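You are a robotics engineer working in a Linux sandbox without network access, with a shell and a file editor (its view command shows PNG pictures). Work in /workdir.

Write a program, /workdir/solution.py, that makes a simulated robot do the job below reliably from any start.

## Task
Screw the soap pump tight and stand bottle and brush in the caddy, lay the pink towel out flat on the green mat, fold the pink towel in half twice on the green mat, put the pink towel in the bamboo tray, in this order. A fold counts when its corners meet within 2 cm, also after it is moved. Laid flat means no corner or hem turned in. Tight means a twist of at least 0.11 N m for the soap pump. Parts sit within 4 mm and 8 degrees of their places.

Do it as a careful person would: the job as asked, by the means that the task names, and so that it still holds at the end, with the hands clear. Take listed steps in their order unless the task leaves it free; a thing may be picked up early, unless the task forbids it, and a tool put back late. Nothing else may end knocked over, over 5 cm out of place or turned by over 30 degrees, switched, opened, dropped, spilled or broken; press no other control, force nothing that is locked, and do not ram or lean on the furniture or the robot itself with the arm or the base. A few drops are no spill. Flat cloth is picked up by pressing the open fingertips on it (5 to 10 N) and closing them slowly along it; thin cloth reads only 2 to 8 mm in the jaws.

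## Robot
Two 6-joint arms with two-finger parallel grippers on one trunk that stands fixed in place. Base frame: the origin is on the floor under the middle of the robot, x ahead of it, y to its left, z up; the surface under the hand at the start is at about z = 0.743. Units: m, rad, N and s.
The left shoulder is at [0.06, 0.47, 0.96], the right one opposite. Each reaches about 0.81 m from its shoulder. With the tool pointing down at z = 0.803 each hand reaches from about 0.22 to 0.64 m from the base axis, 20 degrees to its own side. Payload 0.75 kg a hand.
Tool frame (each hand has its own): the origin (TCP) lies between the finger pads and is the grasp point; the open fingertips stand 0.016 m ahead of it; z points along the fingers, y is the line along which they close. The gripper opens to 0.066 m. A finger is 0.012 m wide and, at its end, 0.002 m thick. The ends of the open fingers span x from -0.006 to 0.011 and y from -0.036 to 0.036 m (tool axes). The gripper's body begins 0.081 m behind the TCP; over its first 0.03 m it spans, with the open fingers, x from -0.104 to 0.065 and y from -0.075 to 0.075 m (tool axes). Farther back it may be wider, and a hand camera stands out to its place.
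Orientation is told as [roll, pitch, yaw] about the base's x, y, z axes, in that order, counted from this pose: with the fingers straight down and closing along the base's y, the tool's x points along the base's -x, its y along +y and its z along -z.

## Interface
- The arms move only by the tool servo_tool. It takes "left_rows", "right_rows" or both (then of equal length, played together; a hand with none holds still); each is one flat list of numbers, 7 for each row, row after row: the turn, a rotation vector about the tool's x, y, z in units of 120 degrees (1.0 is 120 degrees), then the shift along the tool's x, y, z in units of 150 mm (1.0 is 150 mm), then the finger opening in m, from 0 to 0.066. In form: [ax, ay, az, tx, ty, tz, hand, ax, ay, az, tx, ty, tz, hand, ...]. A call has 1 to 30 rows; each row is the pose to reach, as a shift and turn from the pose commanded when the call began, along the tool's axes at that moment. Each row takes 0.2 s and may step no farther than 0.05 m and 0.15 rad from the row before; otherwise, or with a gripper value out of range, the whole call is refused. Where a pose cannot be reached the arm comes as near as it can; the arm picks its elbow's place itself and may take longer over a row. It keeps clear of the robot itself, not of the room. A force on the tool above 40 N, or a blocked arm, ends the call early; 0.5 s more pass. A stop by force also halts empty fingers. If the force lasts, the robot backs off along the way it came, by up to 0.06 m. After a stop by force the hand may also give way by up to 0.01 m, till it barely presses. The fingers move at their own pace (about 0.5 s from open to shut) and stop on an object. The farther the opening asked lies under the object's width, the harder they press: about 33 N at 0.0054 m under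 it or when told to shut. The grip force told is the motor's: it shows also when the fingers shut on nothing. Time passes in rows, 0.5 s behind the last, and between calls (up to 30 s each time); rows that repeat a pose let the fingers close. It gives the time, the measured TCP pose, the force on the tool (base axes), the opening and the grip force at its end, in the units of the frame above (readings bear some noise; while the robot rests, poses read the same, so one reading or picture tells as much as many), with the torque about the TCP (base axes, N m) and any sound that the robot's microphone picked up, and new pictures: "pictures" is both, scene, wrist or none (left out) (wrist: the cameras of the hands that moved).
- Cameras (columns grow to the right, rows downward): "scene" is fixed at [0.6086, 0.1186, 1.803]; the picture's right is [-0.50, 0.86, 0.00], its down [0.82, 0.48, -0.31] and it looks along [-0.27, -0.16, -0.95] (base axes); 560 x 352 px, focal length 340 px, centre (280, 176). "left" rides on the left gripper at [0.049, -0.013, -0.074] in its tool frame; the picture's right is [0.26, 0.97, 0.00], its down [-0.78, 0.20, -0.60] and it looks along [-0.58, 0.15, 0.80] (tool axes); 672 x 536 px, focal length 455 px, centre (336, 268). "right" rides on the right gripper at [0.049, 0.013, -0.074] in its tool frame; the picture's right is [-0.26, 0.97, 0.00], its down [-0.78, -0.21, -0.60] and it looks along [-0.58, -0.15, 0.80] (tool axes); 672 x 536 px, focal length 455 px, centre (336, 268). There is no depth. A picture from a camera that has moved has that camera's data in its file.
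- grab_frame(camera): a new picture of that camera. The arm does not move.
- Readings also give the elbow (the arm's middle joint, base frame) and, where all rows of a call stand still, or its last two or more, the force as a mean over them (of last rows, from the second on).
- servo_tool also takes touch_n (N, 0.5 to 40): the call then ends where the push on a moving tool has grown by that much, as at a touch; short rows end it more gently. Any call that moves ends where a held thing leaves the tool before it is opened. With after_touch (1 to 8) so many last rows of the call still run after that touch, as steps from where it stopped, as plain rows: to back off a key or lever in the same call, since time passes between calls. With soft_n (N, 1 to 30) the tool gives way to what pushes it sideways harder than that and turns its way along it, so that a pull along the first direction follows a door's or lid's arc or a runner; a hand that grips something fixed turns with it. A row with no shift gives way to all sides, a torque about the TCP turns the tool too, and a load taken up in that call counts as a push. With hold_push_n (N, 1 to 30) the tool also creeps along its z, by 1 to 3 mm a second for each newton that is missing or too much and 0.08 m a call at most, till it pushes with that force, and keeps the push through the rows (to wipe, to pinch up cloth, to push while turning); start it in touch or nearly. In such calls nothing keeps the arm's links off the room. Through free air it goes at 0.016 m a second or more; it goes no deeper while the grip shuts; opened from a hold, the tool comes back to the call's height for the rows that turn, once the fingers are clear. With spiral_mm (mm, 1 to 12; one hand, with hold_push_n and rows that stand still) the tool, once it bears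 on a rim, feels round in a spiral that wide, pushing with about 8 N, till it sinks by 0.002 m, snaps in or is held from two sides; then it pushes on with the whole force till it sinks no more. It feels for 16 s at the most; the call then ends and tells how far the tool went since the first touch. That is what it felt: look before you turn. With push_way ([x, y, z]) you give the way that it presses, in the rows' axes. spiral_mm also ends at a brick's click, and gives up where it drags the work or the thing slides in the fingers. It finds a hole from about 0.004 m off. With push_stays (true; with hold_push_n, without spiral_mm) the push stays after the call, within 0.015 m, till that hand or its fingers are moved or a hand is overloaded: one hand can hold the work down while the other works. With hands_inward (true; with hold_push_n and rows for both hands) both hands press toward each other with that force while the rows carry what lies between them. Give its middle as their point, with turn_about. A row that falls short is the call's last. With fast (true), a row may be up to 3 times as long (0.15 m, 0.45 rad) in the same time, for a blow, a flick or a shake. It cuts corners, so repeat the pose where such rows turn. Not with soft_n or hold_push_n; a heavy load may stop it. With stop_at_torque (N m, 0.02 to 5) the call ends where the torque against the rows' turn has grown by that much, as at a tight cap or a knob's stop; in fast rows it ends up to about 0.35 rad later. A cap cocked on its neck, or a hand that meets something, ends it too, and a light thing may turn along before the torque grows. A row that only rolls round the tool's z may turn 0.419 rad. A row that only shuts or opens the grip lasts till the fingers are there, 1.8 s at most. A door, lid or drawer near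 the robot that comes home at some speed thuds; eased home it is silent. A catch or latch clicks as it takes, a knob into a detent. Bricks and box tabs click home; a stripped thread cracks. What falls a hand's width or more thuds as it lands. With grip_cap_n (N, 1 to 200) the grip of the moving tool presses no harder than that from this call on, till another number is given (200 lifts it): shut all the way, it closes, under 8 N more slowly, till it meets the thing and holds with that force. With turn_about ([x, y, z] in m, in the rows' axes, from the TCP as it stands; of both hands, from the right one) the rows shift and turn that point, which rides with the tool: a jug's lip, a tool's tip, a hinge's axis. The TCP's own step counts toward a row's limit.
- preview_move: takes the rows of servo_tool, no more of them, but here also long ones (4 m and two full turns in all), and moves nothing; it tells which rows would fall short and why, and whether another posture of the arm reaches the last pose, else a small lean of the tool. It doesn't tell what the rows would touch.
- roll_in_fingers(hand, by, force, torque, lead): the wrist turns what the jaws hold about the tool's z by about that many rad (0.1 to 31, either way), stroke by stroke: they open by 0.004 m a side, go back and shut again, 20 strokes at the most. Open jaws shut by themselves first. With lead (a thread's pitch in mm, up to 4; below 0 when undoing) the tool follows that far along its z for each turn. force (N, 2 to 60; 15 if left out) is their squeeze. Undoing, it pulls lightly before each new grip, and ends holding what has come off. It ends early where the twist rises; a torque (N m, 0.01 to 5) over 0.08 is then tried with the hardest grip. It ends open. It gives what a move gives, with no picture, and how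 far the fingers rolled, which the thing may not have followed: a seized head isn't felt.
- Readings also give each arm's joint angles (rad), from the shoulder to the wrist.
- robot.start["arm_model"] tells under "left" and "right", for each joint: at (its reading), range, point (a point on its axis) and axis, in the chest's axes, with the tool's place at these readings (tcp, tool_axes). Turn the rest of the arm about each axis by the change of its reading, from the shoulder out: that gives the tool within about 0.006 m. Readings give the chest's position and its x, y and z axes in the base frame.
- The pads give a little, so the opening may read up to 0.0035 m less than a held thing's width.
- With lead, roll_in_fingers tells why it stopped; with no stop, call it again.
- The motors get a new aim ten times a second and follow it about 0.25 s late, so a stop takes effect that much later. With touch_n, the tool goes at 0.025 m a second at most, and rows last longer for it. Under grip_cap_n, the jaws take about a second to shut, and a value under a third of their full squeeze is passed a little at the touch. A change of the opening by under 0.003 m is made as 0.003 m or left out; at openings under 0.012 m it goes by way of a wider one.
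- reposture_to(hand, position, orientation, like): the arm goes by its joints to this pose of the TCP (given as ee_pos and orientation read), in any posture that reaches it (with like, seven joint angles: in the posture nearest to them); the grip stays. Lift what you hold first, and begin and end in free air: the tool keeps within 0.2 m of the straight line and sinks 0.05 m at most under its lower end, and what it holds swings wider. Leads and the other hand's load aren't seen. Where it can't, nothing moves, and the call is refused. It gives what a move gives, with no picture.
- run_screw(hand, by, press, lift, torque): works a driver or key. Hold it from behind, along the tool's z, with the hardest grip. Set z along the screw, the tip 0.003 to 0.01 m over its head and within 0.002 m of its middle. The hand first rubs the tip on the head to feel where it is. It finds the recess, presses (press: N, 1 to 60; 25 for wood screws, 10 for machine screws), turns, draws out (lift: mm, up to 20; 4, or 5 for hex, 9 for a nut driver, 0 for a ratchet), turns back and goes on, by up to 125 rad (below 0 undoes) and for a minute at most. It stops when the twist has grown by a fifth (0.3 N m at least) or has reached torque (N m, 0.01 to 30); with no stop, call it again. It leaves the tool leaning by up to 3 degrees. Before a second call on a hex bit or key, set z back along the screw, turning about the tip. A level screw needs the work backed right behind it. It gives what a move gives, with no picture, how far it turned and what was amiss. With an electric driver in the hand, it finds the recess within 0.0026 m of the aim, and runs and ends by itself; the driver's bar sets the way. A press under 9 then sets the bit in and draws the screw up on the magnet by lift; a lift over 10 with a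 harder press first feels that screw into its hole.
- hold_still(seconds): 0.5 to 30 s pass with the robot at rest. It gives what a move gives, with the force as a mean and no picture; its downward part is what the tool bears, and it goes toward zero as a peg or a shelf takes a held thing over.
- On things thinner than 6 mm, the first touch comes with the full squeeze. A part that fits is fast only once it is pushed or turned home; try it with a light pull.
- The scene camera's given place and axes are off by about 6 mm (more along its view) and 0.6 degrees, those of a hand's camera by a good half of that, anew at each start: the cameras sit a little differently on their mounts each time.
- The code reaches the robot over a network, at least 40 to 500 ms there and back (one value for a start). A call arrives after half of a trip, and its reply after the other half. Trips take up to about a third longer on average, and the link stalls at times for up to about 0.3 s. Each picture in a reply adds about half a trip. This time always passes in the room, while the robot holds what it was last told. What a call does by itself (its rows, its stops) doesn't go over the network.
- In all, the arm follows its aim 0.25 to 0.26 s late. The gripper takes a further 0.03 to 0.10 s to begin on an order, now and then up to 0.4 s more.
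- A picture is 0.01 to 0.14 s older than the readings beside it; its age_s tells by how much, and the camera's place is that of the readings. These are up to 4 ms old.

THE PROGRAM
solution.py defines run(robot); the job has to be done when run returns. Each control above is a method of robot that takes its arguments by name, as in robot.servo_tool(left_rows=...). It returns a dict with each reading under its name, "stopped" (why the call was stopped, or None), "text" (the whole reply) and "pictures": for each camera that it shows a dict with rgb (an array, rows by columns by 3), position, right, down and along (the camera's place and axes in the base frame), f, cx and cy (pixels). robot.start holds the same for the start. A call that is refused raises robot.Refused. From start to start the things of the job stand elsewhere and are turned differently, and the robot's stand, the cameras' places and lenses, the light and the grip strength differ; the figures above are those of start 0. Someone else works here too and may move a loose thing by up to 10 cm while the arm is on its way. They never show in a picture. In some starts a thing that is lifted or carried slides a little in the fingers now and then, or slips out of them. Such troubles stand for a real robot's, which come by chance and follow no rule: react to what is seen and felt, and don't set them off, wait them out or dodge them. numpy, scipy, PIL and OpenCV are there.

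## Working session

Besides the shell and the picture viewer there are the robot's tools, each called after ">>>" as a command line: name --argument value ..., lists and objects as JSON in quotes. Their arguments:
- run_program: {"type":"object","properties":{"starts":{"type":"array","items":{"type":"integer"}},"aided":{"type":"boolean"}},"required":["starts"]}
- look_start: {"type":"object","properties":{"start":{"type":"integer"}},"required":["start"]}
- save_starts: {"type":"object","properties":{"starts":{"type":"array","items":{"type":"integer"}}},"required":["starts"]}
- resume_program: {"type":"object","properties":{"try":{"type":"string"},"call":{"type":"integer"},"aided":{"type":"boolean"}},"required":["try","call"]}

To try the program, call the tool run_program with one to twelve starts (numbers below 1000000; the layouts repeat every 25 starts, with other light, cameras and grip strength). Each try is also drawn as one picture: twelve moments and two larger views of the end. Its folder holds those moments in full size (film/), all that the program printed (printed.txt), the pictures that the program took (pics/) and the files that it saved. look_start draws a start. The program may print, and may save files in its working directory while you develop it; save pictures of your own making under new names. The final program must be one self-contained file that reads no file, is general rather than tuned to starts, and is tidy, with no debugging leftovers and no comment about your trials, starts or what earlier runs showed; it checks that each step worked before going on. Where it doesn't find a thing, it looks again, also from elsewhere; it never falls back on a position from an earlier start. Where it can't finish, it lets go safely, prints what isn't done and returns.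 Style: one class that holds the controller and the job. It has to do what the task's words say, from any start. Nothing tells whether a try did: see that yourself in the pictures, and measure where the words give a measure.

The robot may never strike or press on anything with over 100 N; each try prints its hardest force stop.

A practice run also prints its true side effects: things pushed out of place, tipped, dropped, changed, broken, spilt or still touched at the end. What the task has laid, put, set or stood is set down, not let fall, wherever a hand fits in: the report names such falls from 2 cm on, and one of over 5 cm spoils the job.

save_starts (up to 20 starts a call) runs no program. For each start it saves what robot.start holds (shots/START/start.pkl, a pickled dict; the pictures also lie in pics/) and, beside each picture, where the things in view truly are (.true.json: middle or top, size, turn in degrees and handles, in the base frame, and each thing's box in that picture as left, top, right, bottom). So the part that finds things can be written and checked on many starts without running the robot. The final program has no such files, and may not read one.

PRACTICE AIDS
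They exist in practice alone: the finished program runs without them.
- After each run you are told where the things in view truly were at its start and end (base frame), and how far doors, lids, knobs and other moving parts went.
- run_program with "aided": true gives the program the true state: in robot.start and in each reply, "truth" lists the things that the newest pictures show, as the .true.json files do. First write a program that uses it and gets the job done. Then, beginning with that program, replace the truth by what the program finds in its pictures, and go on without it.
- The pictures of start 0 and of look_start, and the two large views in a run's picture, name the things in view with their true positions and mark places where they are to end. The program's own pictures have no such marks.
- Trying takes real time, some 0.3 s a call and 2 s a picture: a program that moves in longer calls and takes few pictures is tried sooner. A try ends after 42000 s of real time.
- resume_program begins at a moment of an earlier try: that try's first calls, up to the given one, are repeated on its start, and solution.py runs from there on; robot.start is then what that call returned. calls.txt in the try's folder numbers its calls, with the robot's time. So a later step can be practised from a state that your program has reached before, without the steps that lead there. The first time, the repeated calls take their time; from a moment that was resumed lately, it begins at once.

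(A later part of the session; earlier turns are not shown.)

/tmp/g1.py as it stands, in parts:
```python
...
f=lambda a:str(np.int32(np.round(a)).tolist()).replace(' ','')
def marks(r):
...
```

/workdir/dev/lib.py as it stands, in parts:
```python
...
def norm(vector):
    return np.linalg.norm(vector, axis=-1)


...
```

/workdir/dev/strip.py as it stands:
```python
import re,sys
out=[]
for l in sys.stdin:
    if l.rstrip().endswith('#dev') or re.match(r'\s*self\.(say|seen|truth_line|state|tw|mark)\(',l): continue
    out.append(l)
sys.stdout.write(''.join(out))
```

```bash
cd /workdir/runs; for s in 400 401 402 404 405 406 407 408 410 411; do echo == $s; grep -A1 -E "twist" 029_start$s/log.txt | grep -v "^--" | paste - - | sed -E "s/\[ *[0-9.]+\]   true//; s/F \[.*//" | cut -c1-200 | tail -7; done
```

```text
== 400
[191.0] twist 0.05 [308.7  33.  868.8] 31.4 room 3.44 	 (' pump', [318, 31, 863], 61.0, 0) ('ottle', [313, 34, 797], 95.0, 0) 
[194.9] twist 0.04 [310.   32.3 867.8] 31.4 room 0.60 	 (' pump', [308, 35, 861], -101.0, 0) ('ottle', [313, 34, 797], 95.0, 0) 
[206.0] twist 0.00 [310.2  32.4 868. ] 31.4 room 3.59 	 (' pump', [308, 35, 861], -110.0, 0) ('ottle', [313, 34, 797], 95.0, 0) 
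[210.0] twist 0.13 [309.3  32.5 866.6] 31.4 room 0.60 	 (' pump', [319, 32, 860], 79.0, 0) ('ottle', [314, 34, 797], 95.0, 0) 
[211.2] twist 0.17 [309.3  32.6 866.5] 31.4 room 0.45 	 (' pump', [319, 32, 860], 70.0, 0) ('ottle', [314, 34, 797], 95.0, 0) 
[212.4] twist 0.20 [309.4  32.6 866.4] 31.4 room 0.30 	 (' pump', [318, 31, 860], 62.0, 0) ('ottle', [314, 34, 797], 95.0, 0) 
[213.6] twist 0.29 [309.5  32.7 866.3] 31.4 room 0.15 	 (' pump', [318, 31, 860], 58.0, 0) ('ottle', [314, 34, 797], 95.0, 0) 
== 401
[187.1] twist 0.01 [312.   27.9 861.8] 31.3 room 0.60 	 (' pump', [320, 25, 863], 73.0, 0) ('ottle', [315, 26, 797], 38.0, 0) 
[197.4] twist 0.06 [311.9  28.2 861.6] 31.3 room 3.60 	 (' pump', [320, 24, 863], 65.0, 0) ('ottle', [315, 26, 797], 38.0, 0) 
[201.4] twist 0.02 [312.1  28.4 860.6] 31.3 room 0.60 	 (' pump', [309, 28, 862], -107.0, 0) ('ottle', [314, 27, 798], 38.0, 0) 
[212.6] twist 0.01 [310.9  28.8 858.2] 31.3 room 3.60 	 (' pump', [310, 29, 861], -117.0, 0) ('ottle', [314, 27, 797], 38.0, 0) 
[216.8] twist 0.15 [312.5  28.3 857. ] 31.3 room 0.60 	 (' pump', [319, 25, 860], 72.0, 0) ('ottle', [314, 27, 797], 38.0, 0) 
[218.0] twist 0.20 [312.4  28.2 856.9] 31.3 room 0.45 	 (' pump', [319, 25, 860], 64.0, 0) ('ottle', [314, 27, 797], 38.0, 0) 
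[219.2] twist 0.27 [312.2  28.2 856.8] 31.4 room 0.30 	 (' pump', [319, 24, 860], 58.0, 0) ('ottle', [314, 27, 797], 38.0, 0) 
== 402
[204.2] twist 0.07 [311.5  29.5 863.4] 31.1 room 0.60 	 (' pump', [313, 26, 863], 71.0, 0) ('ottle', [307, 28, 797], -140.0, 0) 
[216.2] twist 0.06 [310.9  30.  862.3] 31.1 room 3.60 	 (' pump', [312, 25, 863], 61.0, 0) ('ottle', [307, 28, 797], -140.0, 0) 
[220.8] twist 0.06 [312.8  29.2 860.8] 31.1 room 0.60 	 (' pump', [303, 29, 861], -111.0, 0) ('ottle', [308, 28, 797], -140.0, 0) 
[232.7] twist 0.04 [311.2  29.9 859.6] 31.1 room 3.60 	 (' pump', [303, 31, 861], -120.0, 0) ('ottle', [308, 28, 797], -140.0, 0) 
[237.3] twist 0.15 [312.   29.5 858.4] 31.1 room 0.60 	 (' pump', [312, 26, 860], 68.0, 0) ('ottle', [307, 28, 797], -140.0, 0) 
[238.8] twist 0.20 [311.9  29.4 858.4] 31.1 room 0.45 	 (' pump', [312, 25, 860], 60.0, 0) ('ottle', [307, 28, 797], -140.0, 0) 
[240.5] twist 0.52 [311.9  29.5 858.3] 31.4 room 0.30 	 (' pump', [312, 25, 860], 57.0, 0) ('ottle', [308, 28, 797], -140.0, 0) 
== 404
[164.1] twist 0.05 [311.   31.6 865.3] 31.4 room 3.59 	 (' pump', [306, 39, 864], -113.0, 0) ('ottle', [311, 37, 797], -128.0, 0) 
[167.9] twist 0.06 [310.1  31.9 863.9] 31.4 room 0.60 	 (' pump', [316, 36, 863], 75.0, 0) ('ottle', [311, 37, 797], -128.0, 0) 
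[177.9] twist 0.10 [310.6  32.  865.3] 31.4 room 3.58 	 (' pump', [316, 35, 863], 66.0, 0) ('ottle', [311, 37, 797], -128.0, 0) 
[181.8] twist 0.07 [310.7  32.  863.5] 31.4 room 0.60 	 (' pump', [306, 39, 861], -105.0, 0) ('ottle', [311, 37, 797], -128.0, 0) 
[193.1] twist -0.01 [311.   31.7 864.6] 31.4 room 3.59 	 (' pump', [307, 39, 861], -115.0, 0) ('ottle', [312, 37, 797], -128.0, 0) 
[196.9] twist 0.15 [311.   31.9 863.1] 31.4 room 0.60 	 (' pump', [317, 36, 860], 74.0, 0) ('ottle', [312, 37, 797], -128.0, 0) 
[197.9] twist 0.25 [311.   31.9 863. ] 31.4 room 0.45 	 (' pump', [317, 35, 860], 66.0, 0) ('ottle', [312, 37, 797], -128.0, 0) 
== 405
[170.5] RETRY RuntimeError('interrupted') ['screw_on_pump', 'tighten', 'twist']	[170.5] TOWEL [[628, -329, 743], [698, -251, 743], [630, -104, 744], [694, -275, 799]] 0.2 0.812 tips [[308, 27, 851], [
[212.4] twist 0.01 [312.   23.6 863.8] 31.2 room 2.79 	 (' pump', [313, 28, 866], -130.0, 0) ('ottle', [317, 25, 799], 151.0, 0) 
[215.5] twist 0.11 [312.3  23.9 863.7] 31.2 room 0.60 	 (' pump', [324, 26, 866], 105.0, 0) ('ottle', [319, 24, 800], 151.0, 0) 
[216.5] twist 0.05 [312.4  24.  863.8] 31.2 room 0.45 	 (' pump', [324, 25, 866], 97.0, 0) ('ottle', [319, 24, 800], 151.0, 0) 
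[227.7] twist 0.10 [312.   23.5 860.2] 31.2 room 3.44 	 (' pump', [323, 24, 864], 89.0, 0) ('ottle', [318, 24, 798], 151.0, 0) 
[231.5] twist 0.02 [310.8  23.4 859.1] 31.2 room 0.60 	 (' pump', [312, 23, 863], -75.0, 0) ('ottle', [317, 24, 798], 151.0, 0) 
[241.2] twist 0.67 [313.3  23.4 857.5] 33.8 room 3.58 	 (' pump', [315, 22, 865], -75.0, 0) ('ottle', [320, 24, 800], 150.0, 0) 
== 406
[228.6] twist 0.02 [309.   29.1 862. ] 31.4 room 3.59 	 (' pump', [301, 32, 866], -111.0, 1) ('ottle', [306, 29, 799], 176.0, 1) 
[232.6] twist 0.01 [308.3  28.6 860.8] 31.4 room 0.60 	 (' pump', [313, 28, 865], 78.0, 1) ('ottle', [306, 29, 799], 176.0, 1) 
[242.9] twist 0.00 [309.3  28.3 857.9] 31.4 room 3.59 	 (' pump', [311, 28, 863], 69.0, 1) ('ottle', [306, 28, 797], 176.0, 1) 
[247.0] twist 0.02 [308.   28.6 856.8] 31.4 room 0.60 	 (' pump', [301, 30, 863], -102.0, 1) ('ottle', [306, 29, 798], 176.0, 1) 
[258.2] twist 0.09 [310.4  27.8 856.5] 31.4 room 3.59 	 (' pump', [302, 31, 863], -111.0, 1) ('ottle', [307, 28, 799], 176.0, 1) 
[263.9] twist 0.20 [308.5  27.5 855.2] 31.4 room 0.60 	 (' pump', [312, 27, 861], 79.0, 0) ('ottle', [307, 28, 798], 175.0, 0) 
[265.1] twist 0.23 [308.6  27.6 855.2] 31.4 room 0.45 	 (' pump', [312, 26, 861], 71.0, 0) ('ottle', [307, 28, 798], 174.0, 0) 
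== 407
[212.2] twist 0.00 [308.8  27.2 863.3] 31.2 room 3.59 	 (' pump', [307, 31, 865], -111.0, 1) ('ottle', [312, 28, 798], 175.0, 1) 
[218.2] twist 0.03 [308.2  26.9 862.7] 31.2 room 0.60 	 (' pump', [318, 27, 864], 77.0, 1) ('ottle', [312, 29, 799], 175.0, 1) 
[230.9] twist -0.00 [309.2  27.1 861.1] 31.2 room 3.58 	 (' pump', [319, 27, 865], 68.0, 1) ('ottle', [313, 28, 799], 175.0, 1) 
[235.6] twist 0.02 [309.1  26.8 860.2] 31.2 room 0.60 	 (' pump', [307, 30, 864], -103.0, 1) ('ottle', [312, 29, 799], 175.0, 1) 
[251.6] twist 0.06 [309.1  27.  858.1] 31.2 room 3.58 	 (' pump', [308, 31, 864], -111.0, 1) ('ottle', [313, 28, 800], 175.0, 1) 
[256.3] twist 0.19 [307.9  26.8 856.5] 31.2 room 0.60 	 (' pump', [317, 28, 863], 78.0, 0) ('ottle', [312, 29, 800], 175.0, 0) 
[258.2] twist 0.32 [307.7  26.6 856.6] 31.2 room 0.45 	 (' pump', [317, 27, 863], 70.0, 0) ('ottle', [312, 28, 800], 174.0, 0) 
== 408
[167.7] twist 0.07 [311.2  29.2 862.9] 31.4 room 3.59 	 (' pump', [310, 31, 869], -110.0, 1) ('ottle', [316, 27, 801], 18.0, 1) 
[171.5] twist 0.07 [311.4  28.9 862. ] 31.2 room 0.60 	 (' pump', [319, 28, 868], 79.0, 0) ('ottle', [313, 29, 802], 18.0, 0) 
[180.8] twist 0.09 [310.2  29.8 859.7] 31.2 room 3.58 	 (' pump', [319, 28, 867], 70.0, 1) ('ottle', [314, 28, 802], 18.0, 1) 
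[184.6] twist 0.01 [311.1  29.6 859. ] 31.2 room 0.60 	 (' pump', [309, 30, 867], -101.0, 0) ('ottle', [314, 29, 803], 18.0, 0) 
[193.6] twist 0.08 [312.3  29.  858.2] 35.0 room 3.57 	 (' pump', [307, 31, 868], -100.0, 0) ('ottle', [313, 30, 804], 19.0, 0) 
[194.8] twist -0.38 [309.4  26.4 857.9] 33.4 room 3.44 stopped in row 3 (left hand): the torque grew by the amount asked; the	 (' pump', [306, 28, 868], -103.0, 1) ('ottle', [312, 26, 804], 16.0, 1) 
[195.7] twist 0.55 [309.5  26.5 857.9] 33.8 room 3.29 	 (' pump', [307, 28, 868], -103.0, 1) ('ottle', [313, 26, 804], 16.0, 1) 
== 410
[160.0] twist 0.06 [310.4  33.5 861.9] 31.3 room 3.59 	 (' pump', [312, 34, 864], -110.0, 0) ('ottle', [317, 32, 797], -70.0, 0) 
[163.7] twist 0.07 [311.7  33.4 860.7] 31.3 room 0.60 	 (' pump', [323, 31, 863], 79.0, 0) ('ottle', [318, 32, 797], -70.0, 0) 
[172.9] twist 0.06 [311.5  32.8 861.6] 31.3 room 3.59 	 (' pump', [323, 29, 863], 69.0, 0) ('ottle', [318, 31, 797], -71.0, 0) 
[176.6] twist 0.09 [311.8  33.2 860.1] 31.3 room 0.60 	 (' pump', [313, 33, 861], -102.0, 0) ('ottle', [318, 31, 797], -71.0, 0) 
[185.7] twist 0.10 [311.9  32.2 860.9] 31.3 room 3.60 	 (' pump', [313, 33, 861], -111.0, 0) ('ottle', [318, 31, 797], -71.0, 0) 
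[189.7] twist 0.08 [311.1  33.  859.2] 31.3 room 0.60 	 (' pump', [324, 30, 860], 77.0, 0) ('ottle', [318, 31, 797], -71.0, 0) 
[198.8] twist 0.23 [310.2  32.9 860. ] 31.0 room 3.60 	 (' pump', [323, 29, 860], 68.0, 0) ('ottle', [318, 31, 797], -71.0, 0) 
== 411
[234.5] twist 0.04 [322.2  32.2 864.9] 31.2 room 1.58 	 (' pump', [328, 37, 864], 134.0, 1) ('ottle', [324, 34, 799], -87.0, 1) 
[236.4] twist 0.03 [322.3  32.4 865. ] 31.2 room 0.60 	 (' pump', [330, 31, 864], 78.0, 2) ('ottle', [324, 34, 799], -87.0, 2) 
[246.2] twist 0.06 [324.3  31.9 865.4] 31.2 room 3.57 	 (' pump', [329, 31, 863], 69.0, 1) ('ottle', [324, 35, 797], -86.0, 1) 
[250.2] twist 0.05 [322.4  32.5 863.7] 31.2 room 0.60 	 (' pump', [320, 34, 861], -101.0, 1) ('ottle', [326, 34, 798], -87.0, 1) 
[262.7] twist -0.01 [325.2  32.  867.4] 31.2 room 3.58 	 (' pump', [320, 35, 861], -109.0, 1) ('ottle', [325, 34, 797], -87.0, 1) 
[266.0] twist -0.24 [322.5  31.6 866. ] 31.0 room 1.54 stopped in row 11 (left hand): the torque grew by the amount asked; th	 (' pump', [329, 38, 860], 140.0, 1) ('ottle', [325, 34, 797], -87.0, 1) 
[267.1] twist 0.29 [321.7  31.3 866.1] 30.7 room 1.39 	 (' pump', [329, 37, 860], 137.0, 1) ('ottle', [325, 34, 797], -87.0, 1) 
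```

```bash
cd /workdir/runs; grep -E "sheet|heap|length|flap|RETRY|REOPEN|FLAT" 029_start400/log.txt | cut -c1-190
```

```text
[329.2] sheet [ 591.1 -281.3  743. ] [157.5 254.1] area 0.212 [1.9  1.51 1.43 1.19] [np.False_, np.False_] False
[332.4] heap 0 [ 582.8 -180.     0. ]
[369.2] length 405 width 3.7
[395.4] length 445 width 2.1
[421.6] length 442 width 2.2
[448.3] length 471 width 0.5
[466.4] length 467 width 2.6
[498.0] length 416 width 4.2
[524.4] length 494 width 1.8
[543.0] flap left [314.7  64.    0. ] [ 0.9643 -0.2647 -0.    ]
[569.4] sheet [290.4  46.5 743. ] [207.9 499.2] area 0.448 [1.17 1.98 0.98 1.05] [np.False_, np.False_] False
[573.4] heap 0 [ 279.6 -214.7    0. ]
[574.7] heap 1 [340. 178.   0.]
[609.6] length 394 width 3.0
[640.8] length 435 width 3.8
[666.8] length 442 width 2.4
[697.3] length 451 width 6.6
[723.1] length 476 width 2.1
[748.9] length 469 width 2.6
[767.1] flap left [308.7  56.    0. ] [ 0.8989 -0.4382 -0.    ]
[794.2] sheet [296.7  54.8 743. ] [218.9 501.7] area 0.515 [1.12 2.36 0.93 1.13] [np.False_, np.False_] False
[798.2] heap 0 [ 278.6 -210.1    0. ]
[799.4] heap 1 [344. 188.   0.]
[841.9] length 400 width 3.8
[868.7] length 444 width 2.2
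[899.3] length 433 width 2.9
[926.9] length 443 width 3.5
[953.0] length 406 width 2.6
[979.1] length 456 width 2.9
[997.8] flap left [292.  48.   0.] [ 0.9912 -0.1325 -0.    ]
[1024.1] sheet [387.6  -3.8 743. ] [294.6 438.3] area 0.612 [0.98 1.78 1.09 1.51] [False, np.False_] False
[1029.1] heap 0 [ 307.7 -164.9    0. ]
[1042.2] heap 1 [ 314. -142.    0.]
[1077.3] length 370 width 2.9
[1104.3] length 473 width 2.2
[1123.0] flap right [ 348.7 -134.7    0. ] [ 0.956   0.2934 -0.    ]
[1149.3] sheet [389.  -46.6 743. ] [302.8 441. ] area 1.013 [2.09 1.75 1.76 1.77] [False, True] False
[1180.4] sheet [394.1 -21.2 743. ] [302.3 440. ] area 1.012 [1.81 1.71 1.65 1.65] [True, True] True
[1180.4] FLAT 1.0 1
```

```bash
cd /workdir/runs; cat /tmp/p1.py; python3 /tmp/p1.py 029 2>&1 | cut -c1-220
```

```text
import sys; sys.path.insert(0,'/tmp')
from g1 import *
for r in sorted(glob.glob('/workdir/runs/%s_*'%sys.argv[1])):
    M=marks(r); order=None
    for i,m in enumerate(M):
        if m[0]=='order': order=ast.literal_eval(m[2])
        if m[0]=='STACK': st=m[2]
        if m[0]=='before':
            s=r[-3:]+' '
            for x in M[i:]:
                if x[0]=='press': s+=' P'+x[2].split(']')[0]+']'
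                if x[0] in('before','shut','lifted','hanging','over','moved'):
                    C=x[2][order]; D=np.linalg.norm(C[:,None,:2]-C[:,:2],axis=2).max()
                    D3=np.linalg.norm(C-x[3]['right'],axis=1)
                    s+=' | %s w%.1f %s'%(x[0][:4],x[4]['right'] if x[0] not in('before','moved') else 0, f(D3) if x[0] not in('before','moved') else '%.0f'%D)
                if x[0] in('moved','RETRY'): break
            print(s)
401  | befo w0.0 13 P[1.3] | shut w13.4 [25,15,28,32] | lift w11.8 [24,14,29,34] | hang w11.4 [30,24,320,324] | over w4.7 [27,240,422,396] | move w0.0 438
402  | befo w0.0 13 P[3.2] | shut w7.0 [20,29,31,37] | lift w7.0 [19,29,31,39] | hang w6.3 [19,31,32,42] | over w4.8 [13,28,27,51] | move w0.0 22
402  | befo w0.0 15 P[2.4] | shut w8.5 [22,17,28,33] | lift w8.5 [21,17,28,34] | hang w7.0 [20,18,27,34] | over w5.6 [13,14,21,35] | move w0.0 15
405  | befo w0.0 14 P[2.4] | shut w9.8 [16,20,43,40] | lift w9.6 [15,21,47,43] | hang w9.0 [17,20,227,220] | over w4.0 [20,156,379,356] | move w0.0 363
407  | befo w0.0 13 P[3.] | shut w7.0 [14,19,28,44] | lift w7.0 [13,19,29,45] | hang w6.6 [12,19,28,46] | over w5.9 [16,25,32,55] | move w0.0 22
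408  | befo w0.0 15 P[0.4] | shut w6.6 [14,20,29,30] | lift w6.4 [14,20,29,32] | hang w6.2 [13,19,29,35] | over w4.6 [14,19,30,193] | move w0.0 204
411  | befo w0.0 10 P[2.8] | shut w12.5 [22,24,37,35] | lift w12.2 [22,25,37,35] | hang w11.5 [20,24,36,35] | over w9.8 [25,29,38,42] | move w0.0 10
```

```bash
cd /workdir/runs; cat /tmp/g1.py; python3 /tmp/p1.py 027 2>&1 | cut -c1-220; grep -h STACK 027_*/log.txt | tr '\n' ' '
```

```text
import re,glob,sys,ast,numpy as np
f=lambda a:str(np.int32(np.round(a)).tolist()).replace(' ','')
def marks(r):
    out=[]
    for l in open(r+'/log.txt'):
        m=re.match(r'\[ *([\d.]+)\] (\S+) ?(.*)',l)
        if not m: continue
        if m[2].startswith('@'):
            C,T,W=ast.literal_eval(m[3]); out.append((m[2][1:],float(m[1]),np.array(C),{h:np.array(t) for h,t in T.items()},W))
        else: out.append((m[2],float(m[1]),m[3]))
    return out
if __name__=='__main__':
  for r in sorted(glob.glob('/workdir/runs/%s_*'%sys.argv[1])):
    M=marks(r); order=None
    for i,m in enumerate(M):
        if m[0]=='order': order=ast.literal_eval(m[2])
        if m[0]=='shift' and m[2].startswith('2'):
            chk=[x for x in M[:i] if x[0]=='check'][-1]; seq=[]
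            for x in M[i:]:
                if x[0] in('shut','lifted','over','pinned','opened','check'): seq.append(x)
                if x[0]=='check': break
            if len(seq)<6: continue
            sh=ast.literal_eval(m[2][m[2].index('{'):]); print(r[-3:],m[2][2:m[2].index('{')])
            for h,t,b in (('left',2,3),('right',1,0)):
                C0=chk[2][order]; s=''
                for x in seq:
                    C=x[2][order]
                    s+=' %s T%s B%s'%(x[0][:3],f(np.r_[(C[t]-C0[t])[:2],C[t,2]-743]),f(np.r_[(C[b]-C0[b])[:2],C[b,2]-743])) if x[0] in('shut','over','opened','check') else ''
                print('   ',h[0],'want',f(sh[h]),'z0',f(C0[[t,b],2]-743),'w',seq[1][4][h],s)
213  | befo w0.0 15 P[2.4] | shut w8.2 [21,25,39,40] | lift w8.2 [22,25,39,39] | hang w7.6 [22,24,35,40] | over w6.7 [17,23,32,41] | move w0.0 4
215  | befo w0.0 17 P[2.2] | shut w7.7 [12,20,22,36] | lift w7.7 [11,20,22,36] | hang w7.4 [10,16,20,35] | over w5.6 [11,18,23,44] | move w0.0 24
216  | befo w0.0 23 P[2.] | shut w7.0 [19,11,13,38] | lift w7.0 [19,11,13,39] | hang w7.0 [18,10,13,228] | over w5.2 [18,62,288,218] | move w0.0 297
216  | befo w0.0 12 P[4.6] | shut w8.0 [15,20,27,29] | lift w8.0 [15,19,27,29] | hang w7.6 [13,18,25,27] | over w7.0 [13,14,17,27] | move w0.0 17
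217  | befo w0.0 6 P[1.5] | shut w37.0 [23,21,26,33] | lift w8.6 [23,23,32,39] | hang w7.9 [24,22,34,40] | over w4.3 [20,21,39,46] | move w0.0 18
218  | befo w0.0 19 P[0.9] | shut w9.0 [14,13,25,39] | lift w7.3 [13,13,25,39] | hang w7.0 [13,13,25,42] | over w6.7 [18,14,26,43] | move w0.0 18
220  | befo w0.0 13 P[0.] | shut w8.8 [30,35,36,40] | lift w8.8 [29,34,36,39] | hang w8.8 [28,35,37,40] | over w8.0 [27,34,30,40] | move w0.0 20
221  | befo w0.0 15 P[-0.2] | shut w7.1 [8,17,23,33] | lift w7.1 [7,17,24,33] | hang w7.0 [6,16,23,35] | over w6.3 [176,12,17,34] | move w0.0 187
222  | befo w0.0 8 P[1.9] | shut w10.2 [19,11,29,28] | lift w9.9 [18,12,30,27] | hang w9.9 [18,13,30,28] | over w8.8 [20,15,29,31] | move w0.0 12
223  | befo w0.0 16 P[3.] | shut w6.2 [20,19,24,28] | lift w6.2 [19,20,23,27] | hang w6.2 [18,20,24,29] | over w5.0 [10,19,29,37] | move w0.0 12
[  0.0] STACK (-0.28, 200) [  0.0] STACK (0.0, 10) [  0.0] STACK (-0.28, 10) [  0.0] STACK (0.0, 200) [  0.0] STACK (-0.28, 200) [  0.0] STACK (0.0, 10) [  0.0] STACK (-0.28, 10) [  0.0] STACK (0.0, 200) [  0.0] STACK (-0.28, 200) [  0.0] STACK (0.0, 10) [  0.0] STACK (-0.28, 10) [  0.0] STACK (0.0, 200) 
```

```bash
cd /workdir/runs; for r in 027 029; do for d in ${r}_start*; do grep -hE "FOLD1|FOLD2" $d/log.txt | sed -E "s/^\[ *[0-9.]+\] //" | tr '\n' ' ' | sed "s/FOLD1/\n${d:9} F1/g"; done; echo; done | cut -c1-150
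```

```text
213 F1 [[-5, -18, 19], [11, -4, 20]] FOLD2 15.0 [[0, 0, 0], [9, -4, 8], [6, -3, 13], [15, 0, 26]] 
215 F1 [[-5, -6, 10], [-1, -6, 16]] FOLD2 16.8 [[0, 0, 0], [-3, -4, 6], [5, -16, 14], [5, -3, 22]] 
215 F1 [[-15, -16, 16], [-10, 11, 16]] FOLD2 28.2 [[0, 0, 0], [-11, 12, 12], [5, 1, 18], [17, 9, 25]] 
216 F1 [[17, -3, 17], [12, -1, 23]] FOLD2 22.6 [[0, 0, 0], [7, -1, 10], [15, -7, 18], [-1, 9, 26]] 
216 F1 [[0, -10, 20], [-2, -5, 15]] FOLD2 11.7 [[0, 0, 0], [-4, -5, 6], [-6, -10, 11], [-4, 0, 24]] 
217 F1 [[3, -8, 19], [5, 4, 20]] FOLD2 5.8 [[0, 0, 0], [1, 4, 7], [3, 0, 13], [3, 5, 22]] 
218 F1 [[-16, -11, 13], [8, -5, 14]] FOLD2 18.7 [[0, 0, 0], [9, -3, 7], [4, -7, 13], [18, -5, 23]] 
220 F1 [[288, -2, 0], [294, 8, -1]] 
220 F1 [[-21, -17, 13], [11, -5, 19]] FOLD2 25.5 [[0, 0, 0], [8, -6, 12], [4, 1, 16], [25, 5, 30]] 
220 F1 [[-2, -9, 18], [-1, 5, 6]] FOLD2 13.0 [[0, 0, 0], [-2, 2, 5], [-1, 2, 12], [5, 12, 28]] 
221 F1 [[1, -3, 14], [-9, 3, 15]] FOLD2 15.3 [[0, 0, 0], [-11, 2, 5], [-6, -7, 13], [-9, 8, 22]] 
222 F1 [[-1, -7, 13], [-6, 7, 5]] FOLD2 21.5 [[0, 0, 0], [-8, 7, 4], [0, -13, 9], [-2, 8, 26]] 
222 F1 [[2, -6, 17], [0, 7, 14]] FOLD2 8.1 [[0, 0, 0], [-1, 8, 7], [1, 3, 15], [-1, 8, 25]] 
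223 F1 [[0, -7, 4], [2, 0, 19]] FOLD2 16.1 [[0, 0, 0], [-1, 1, 8], [7, -13, 18], [4, 2, 20]] 
224 F1 [[-7, -12, 13], [4, -13, 6]] FOLD2 21.6 [[0, 0, 0], [2, -4, 5], [-5, -21, 4], [13, -9, 26]] 
224 F1 [[0, -15, 20], [24, -10, 24]] 

400 F1 [[3, -2, 5], [0, -1, 14]] FOLD2 71.8 [[0, 0, 0], [0, 1, 10], [8, 61, 40], [11, 71, 31]] 
401 F1 [[9, -4, 21], [0, 11, 16]] FOLD2 13.4 [[0, 0, 0], [-3, 13, 6], [3, 1, 17], [-2, 12, 21]] 
401 F1 [[8, -2, 12], [-2, 4, 15]] FOLD2 23.9 [[0, 0, 0], [-3, 5, 10], [10, -15, 18], [2, 5, 22]] 
402 F1 [[-3, -5, 14], [-10, 4, 5]] FOLD2 13.3 [[0, 0, 0], [-11, 4, 1], [-6, -5, 16], [-3, 8, 25]] 
402 F1 [[6, -3, 19], [1, 2, 15]] FOLD2 14.8 [[0, 0, 0], [0, 4, 6], [2, -6, 13], [-5, 7, 27]] 
404 F1 [[8, -5, 16], [2, 0, 19]] FOLD2 21.0 [[0, 0, 0], [-2, -1, 6], [4, -12, 13], [-5, 7, 21]] 
404 F1 [[19, 5, 11], [0, 9, 18]] 
405 F1 [[10, -1, 13], [0, 1, 14]] FOLD2 38.5 [[0, 0, 0], [0, 6, 12], [20, -7, 23], [14, 31, 25]] 
405 F1 [[2, -4, 13], [3, 0, 15]] FOLD2 14.3 [[0, 0, 0], [1, 0, 6], [9, -10, 14], [3, 3, 21]] 
405 F1 [[0, -3, 13], [-4, 7, 8]] 
406 F1 [[-6, -3, 7], [-11, 1, 12]] FOLD2 38.3 [[0, 0, 0], [-11, 7, 5], [1, -11, 5], [-9, 26, 18]] 
406 F1 [[4, 1, 8], [-26, 14, 1]] 
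406 F1 [[1, -1, 11], [4, 3, 6]] FOLD2 20.2 [[0, 0, 0], [4, 2, 6], [6, -13, 15], [3, 7, 23]] 
407 F1 [[-5, -9, 12], [-9, 8, 1]] FOLD2 13.0 [[0, 0, 0], [-11, 7, 1], [-2, 3, 15], [1, 12, 25]] 
407 F1 [[7, -1, 18], [-3, 6, 19]] FOLD2 20.6 [[0, 0, 0], [-6, 4, 6], [8, -10, 13], [0, 9, 24]] 
408 F1 [[-3, -3, 13], [-4, 12, 21]] FOLD2 15.0 [[0, 0, 0], [-8, 9, 6], [2, 0, 13], [1, 15, 19]] 
411 F1 [[11, 2, 8], [-6, 9, 19]] FOLD2 28.0 [[0, 0, 0], [-7, 14, 6], [9, -9, 19], [-6, 12, 20]] 
411 F1 [[7, -6, 21], [7, 5, 21]] FOLD2 10.2 [[0, 0, 0], [0, 5, 8], [-1, 2, 15], [-2, 10, 22]] 
```

```bash
cd /workdir/runs; cat > /tmp/r2.py <<'E'
import sys; sys.path.insert(0,'/tmp')
from g1 import *
for run in sys.argv[1:]:
  for r in sorted(glob.glob('/workdir/runs/%s_*'%run)):
    M=marks(r); order=None
    for i,m in enumerate(M):
        if m[0]=='order': order=ast.literal_eval(m[2])
        if m[0]=='before' and order:
            S={}
            for x in M[i:]:
                if x[0] in('before','shut','lifted','hanging','over','moved') and x[0] not in S: S[x[0]]=x
                if x[0] in('moved','RETRY'): break
            if 'moved' not in S or 'shut' not in S: continue
            T=S['shut'][3]['right']; R=np.array([[1,1,0],[-1,1,0],[0,0,2**.5]])/2**.5
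            rel=lambda C:(C[order]-[T[0],T[1],743])@R.T
            C=S['moved'][2][order]; D=np.linalg.norm(C[:,None,:2]-C[:,:2],axis=2).max()
            print(r[-12:-9],r[-3:],'%3.0f'%D,'bef',*[f(c[:2]) for c in rel(S['before'][2])],'| shut w%.0f z%.0f'%(S['shut'][4]['right'],T[2]-743),*[f(c) for c in rel(S['shut'][2])])
E
python3 /tmp/r2.py 025 027 029
```

```text
025 100 200 bef [-34,-6] [-32,-3] [-29,-1] [-24,-2] | shut w51 z10 [-32,-6,3] [-29,-3,18] [-23,-1,23] [-22,5,26]
025 101 200 bef [-31,2] [-30,0] [-28,-4] [-24,-4] | shut w13 z10 [-36,7,10] [-31,5,21] [-28,-4,26] [-24,-4,37]
025 101  17 bef [-56,-21] [-57,-16] [-52,-21] [-46,-28] | shut w12 z15 [-21,10,14] [-29,5,18] [-29,-2,46] [-18,-5,52]
025 101  15 bef [-16,6] [-27,2] [-24,-4] [-22,-10] | shut w12 z1 [-17,-2,6] [-22,2,14] [-24,4,30] [-19,-2,36]
025 101  21 bef [-8,11] [-17,7] [-19,6] [-20,2] | shut w10 z1 [-8,1,5] [-17,3,17] [-18,5,33] [-17,1,38]
025 102  26 bef [-60,-13] [-60,-21] [-62,-20] [-55,-17] | shut w9 z16 [-28,11,24] [-26,6,18] [-33,3,48] [-26,7,51]
025 102  26 bef [-15,20] [-19,12] [-32,1] [-34,3] | shut w12 z5 [-18,3,8] [-28,-3,10] [-34,0,22] [-35,12,30]
025 102  34 bef [-2,-1] [-15,-12] [-21,-8] [-28,1] | shut w20 z2 [1,1,8] [-11,-6,20] [-16,-2,27] [-25,9,28]
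025 102  41 bef [-12,2] [-27,-3] [-36,-3] [-46,4] | shut w9 z2 [-11,0,4] [-25,3,18] [-34,6,24] [-44,12,28]
025 103  28 bef [-24,9] [-28,6] [-20,10] [-7,8] | shut w8 z4 [-17,-1,3] [-21,1,30] [-12,1,33] [3,-2,51]
025 103  21 bef [-37,3] [-47,5] [-36,7] [-19,6] | shut w11 z4 [-34,4,11] [-43,-4,21] [-30,2,36] [-19,3,47]
025 104  26 bef [-11,9] [-13,9] [-17,-3] [-6,-7] | shut w8 z-1 [-8,1,8] [-8,5,14] [-13,0,20] [4,4,45]
025 104  21 bef [-29,14] [-28,13] [-34,8] [-9,14] | shut w11 z-1 [-24,5,6] [-22,12,10] [-30,14,21] [-5,5,49]
025 104  15 bef [-47,-7] [-46,-2] [-53,-2] [-33,-1] | shut w13 z12 [-24,7,32] [-24,11,38] [-24,9,47] [-9,14,43]
025 104  18 bef [-11,6] [-14,8] [-20,5] [-5,9] | shut w10 z-1 [-11,5,2] [-13,10,5] [-20,12,20] [-5,10,32]
025 105 203 bef [-33,-1] [-31,4] [-30,-1] [-21,1] | shut w11 z10 [-32,4,3] [-22,5,22] [-24,-10,24] [-17,-10,37]
025 119  11 bef [-15,7] [-17,5] [-15,-4] [-13,3] | shut w7 z3 [-13,-3,4] [-12,4,16] [-10,0,20] [-11,3,31]
025 119  17 bef [-19,-10] [-24,0] [-24,-8] [-27,-3] | shut w11 z2 [-16,4,4] [-21,8,16] [-23,-4,30] [-28,4,34]
025 119  24 bef [-43,-11] [-46,1] [-53,-14] [-58,-4] | shut w16 z16 [-15,6,15] [-22,22,30] [-24,5,33] [-17,27,54]
025 119  32 bef [-3,-7] [-9,10] [-15,-8] [-21,9] | shut w9 z1 [4,-3,4] [-2,0,4] [-11,0,19] [-15,9,15]
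025 120  18 bef [-25,5] [-19,7] [-29,2] [-21,5] | shut w37 z-0 [-18,6,5] [-13,5,12] [-23,2,14] [-15,6,30]
025 120  17 bef [-20,14] [-16,14] [-32,6] [-24,15] | shut w8 z-0 [-17,4,3] [-15,6,13] [-30,-1,26] [-15,6,39]
025 120  22 bef [-48,-4] [-47,-2] [-62,-10] [-52,-4] | shut w10 z16 [-26,11,19] [-25,10,26] [-31,7,39] [-22,18,44]
025 120  27 bef [-3,17] [-7,17] [-24,10] [-19,18] | shut w8 z-0 [1,-3,4] [-4,0,10] [-23,10,18] [-15,10,12]
025 121 208 bef [-26,8] [-27,13] [-29,-3] [-18,3] | shut w9 z5 [-27,13,4] [-17,8,25] [-22,-8,25] [-10,6,42]
025 121  19 bef [-56,-16] [-50,-23] [-57,-24] [-50,-12] | shut w12 z18 [-30,10,12] [-20,5,21] [-33,-4,54] [-23,12,53]
025 121  17 bef [-16,14] [-15,3] [-26,0] [-19,17] | shut w29 z-0 [-13,4,4] [-11,-1,9] [-22,-1,12] [-16,13,25]
025 122  18 bef [-57,-20] [-58,-18] [-57,-25] [-46,-28] | shut w11 z19 [-20,4,16] [-28,-1,17] [-30,-4,49] [-18,-1,55]
025 122  16 bef [-9,9] [-22,4] [-22,-3] [-21,-3] | shut w9 z2 [-10,-5,10] [-21,2,17] [-23,-1,24] [-19,4,39]
025 122  18 bef [-6,-2] [-18,1] [-22,-2] [-21,1] | shut w10 z2 [-7,-6,2] [-18,-2,12] [-22,-1,18] [-22,3,29]
025 122  19 bef [-12,-5] [-23,-4] [-29,-8] [-30,-6] | shut w14 z2 [-8,-1,2] [-23,1,15] [-25,-1,22] [-28,1,31]
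025 123  19 bef [-28,10] [-27,2] [-31,-3] [-25,4] | shut w9 z3 [-20,7,10] [-22,3,7] [-25,0,14] [-17,6,32]
025 123  18 bef [-16,11] [-20,1] [-27,-5] [-22,9] | shut w9 z3 [-16,6,6] [-19,4,9] [-26,0,16] [-19,7,33]
025 123  26 bef [-16,6] [-24,4] [-32,-2] [-29,9] | shut w10 z3 [-14,7,6] [-20,7,10] [-30,1,17] [-28,6,36]
025 123  30 bef [-46,4] [-54,-5] [-64,-15] [-64,-4] | shut w14 z20 [-22,15,25] [-20,11,19] [-20,9,17] [-34,9,54]
025 124  13 bef [-27,2] [-19,-2] [-22,-5] [-18,-4] | shut w10 z7 [-22,7,13] [-12,0,23] [-15,-5,24] [-15,-7,30]
025 124  15 bef [-29,0] [-21,5] [-28,-6] [-26,-7] | shut w10 z1 [-27,-2,10] [-18,6,35] [-24,-1,33] [-25,-3,42]
025 124  23 bef [-67,-12] [-63,-10] [-68,-21] [-70,-23] | shut w14 z15 [-44,5,26] [-31,10,41] [-30,5,36] [-34,6,44]
025 124  34 bef [-14,15] [-11,26] [-20,12] [-27,9] | shut w10 z1 [-9,-2,4] [-7,0,7] [-16,-2,11] [-33,5,25]
025 124 219 bef [-32,-5] [-28,-15] [-31,5] [-30,9] | shut w10 z9 [-30,11,4] [-23,-7,15] [-26,0,14] [-24,8,25]
027 213   4 bef [-31,8] [-27,-1] [-28,2] [-20,-2] | shut w8 z4 [-20,5,9] [-18,-4,21] [-17,3,38] [-11,0,42]
027 215  24 bef [-14,1] [-19,0] [-22,-14] [-13,-5] | shut w8 z3 [-10,-4,9] [-10,1,21] [-11,-5,22] [-1,2,39]
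027 216 297 bef [-25,1] [-21,-5] [-19,-15] [-19,8] | shut w7 z2 [-19,0,3] [-9,2,9] [-7,-1,13] [-6,0,40]
027 216  17 bef [-26,-7] [-33,-7] [-38,-9] [-29,-4] | shut w8 z6 [-15,2,6] [-19,1,8] [-26,-4,12] [-18,-4,28]
027 217  18 bef [-27,7] [-24,9] [-25,5] [-21,8] | shut w37 z3 [-21,5,13] [-14,9,16] [-16,7,23] [-13,10,32]
027 218  18 bef [-20,-1] [-16,-10] [-22,-9] [-11,-17] | shut w9 z1 [-12,-3,7] [-4,-3,13] [-13,-7,21] [0,-3,40]
027 220  20 bef [-37,6] [-37,8] [-36,8] [-25,11] | shut w9 z0 [-26,9,11] [-28,6,21] [-25,1,26] [-16,6,36]
027 221 187 bef [-13,-4] [-20,6] [-23,-4] [-14,8] | shut w7 z1 [-8,0,2] [-13,1,12] [-13,-2,20] [-7,4,33]
027 222  12 bef [-24,-5] [-19,1] [-21,-4] [-19,1] | shut w10 z2 [-18,-4,5] [-8,-2,9] [-14,-1,27] [-13,3,26]
027 223  12 bef [-24,6] [-24,7] [-28,-8] [-19,4] | shut w6 z4 [-20,2,3] [-12,5,19] [-9,0,26] [-9,4,30]
029 401 438 bef [-25,-1] [-18,10] [-22,-2] [-18,9] | shut w13 z2 [-25,-2,4] [-13,0,9] [-13,-9,25] [-7,-3,33]
029 402  22 bef [-25,-3] [-30,7] [-33,-3] [-21,4] | shut w7 z5 [-19,1,8] [-12,5,30] [-16,-3,31] [-3,0,42]
029 402  15 bef [-26,-2] [-23,0] [-29,-8] [-25,6] | shut w8 z2 [-22,0,3] [-16,0,7] [-23,-4,18] [-18,5,30]
029 405 363 bef [-21,-3] [-20,-3] [-22,-16] [-17,-3] | shut w10 z2 [-16,-3,3] [-10,-5,19] [-1,-8,44] [1,0,42]
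029 407  22 bef [-25,-10] [-28,3] [-24,-7] [-16,-2] | shut w7 z3 [-12,-6,4] [-19,0,8] [-11,-5,29] [-3,-6,47]
029 408 204 bef [-21,-4] [-20,8] [-20,-6] [-10,6] | shut w7 z1 [-13,0,7] [-13,2,15] [-9,-2,28] [3,2,31]
029 411  10 bef [-27,-4] [-23,-1] [-26,-2] [-21,4] | shut w12 z3 [-20,-2,12] [-16,1,21] [-19,1,34] [-10,5,36]
```

```bash
cd /workdir; wc -l dev/src/*; cat dev/build.sh
```

```text
   310 dev/src/a_head.py
   276 dev/src/b_things.py
   160 dev/src/c_cloth.py
   342 dev/src/j_motion.py
   468 dev/src/m_things.py
   543 dev/src/p_towel.py
     4 dev/src/z_run.py
  2103 total
#!/bin/bash
# build.sh [experiment]  -> solution.py
cd /workdir/dev
for f in /workdir/runs/*/cal_*.pkl; do [ -f "$f" ] && cp -n "$f" cal/$(basename $f | sed 's/^cal_//'); done
cat src/[a-y]_*.py > lib.py
cat lib.py src/z_run.py | python3 strip.py > final.py
if [ -n "$1" ]; then cat lib.py devbase.py exp/$1.py > ../solution.py; else cp final.py ../solution.py; fi
python3 -m py_compile final.py ../solution.py && echo built $1 $(date)
```

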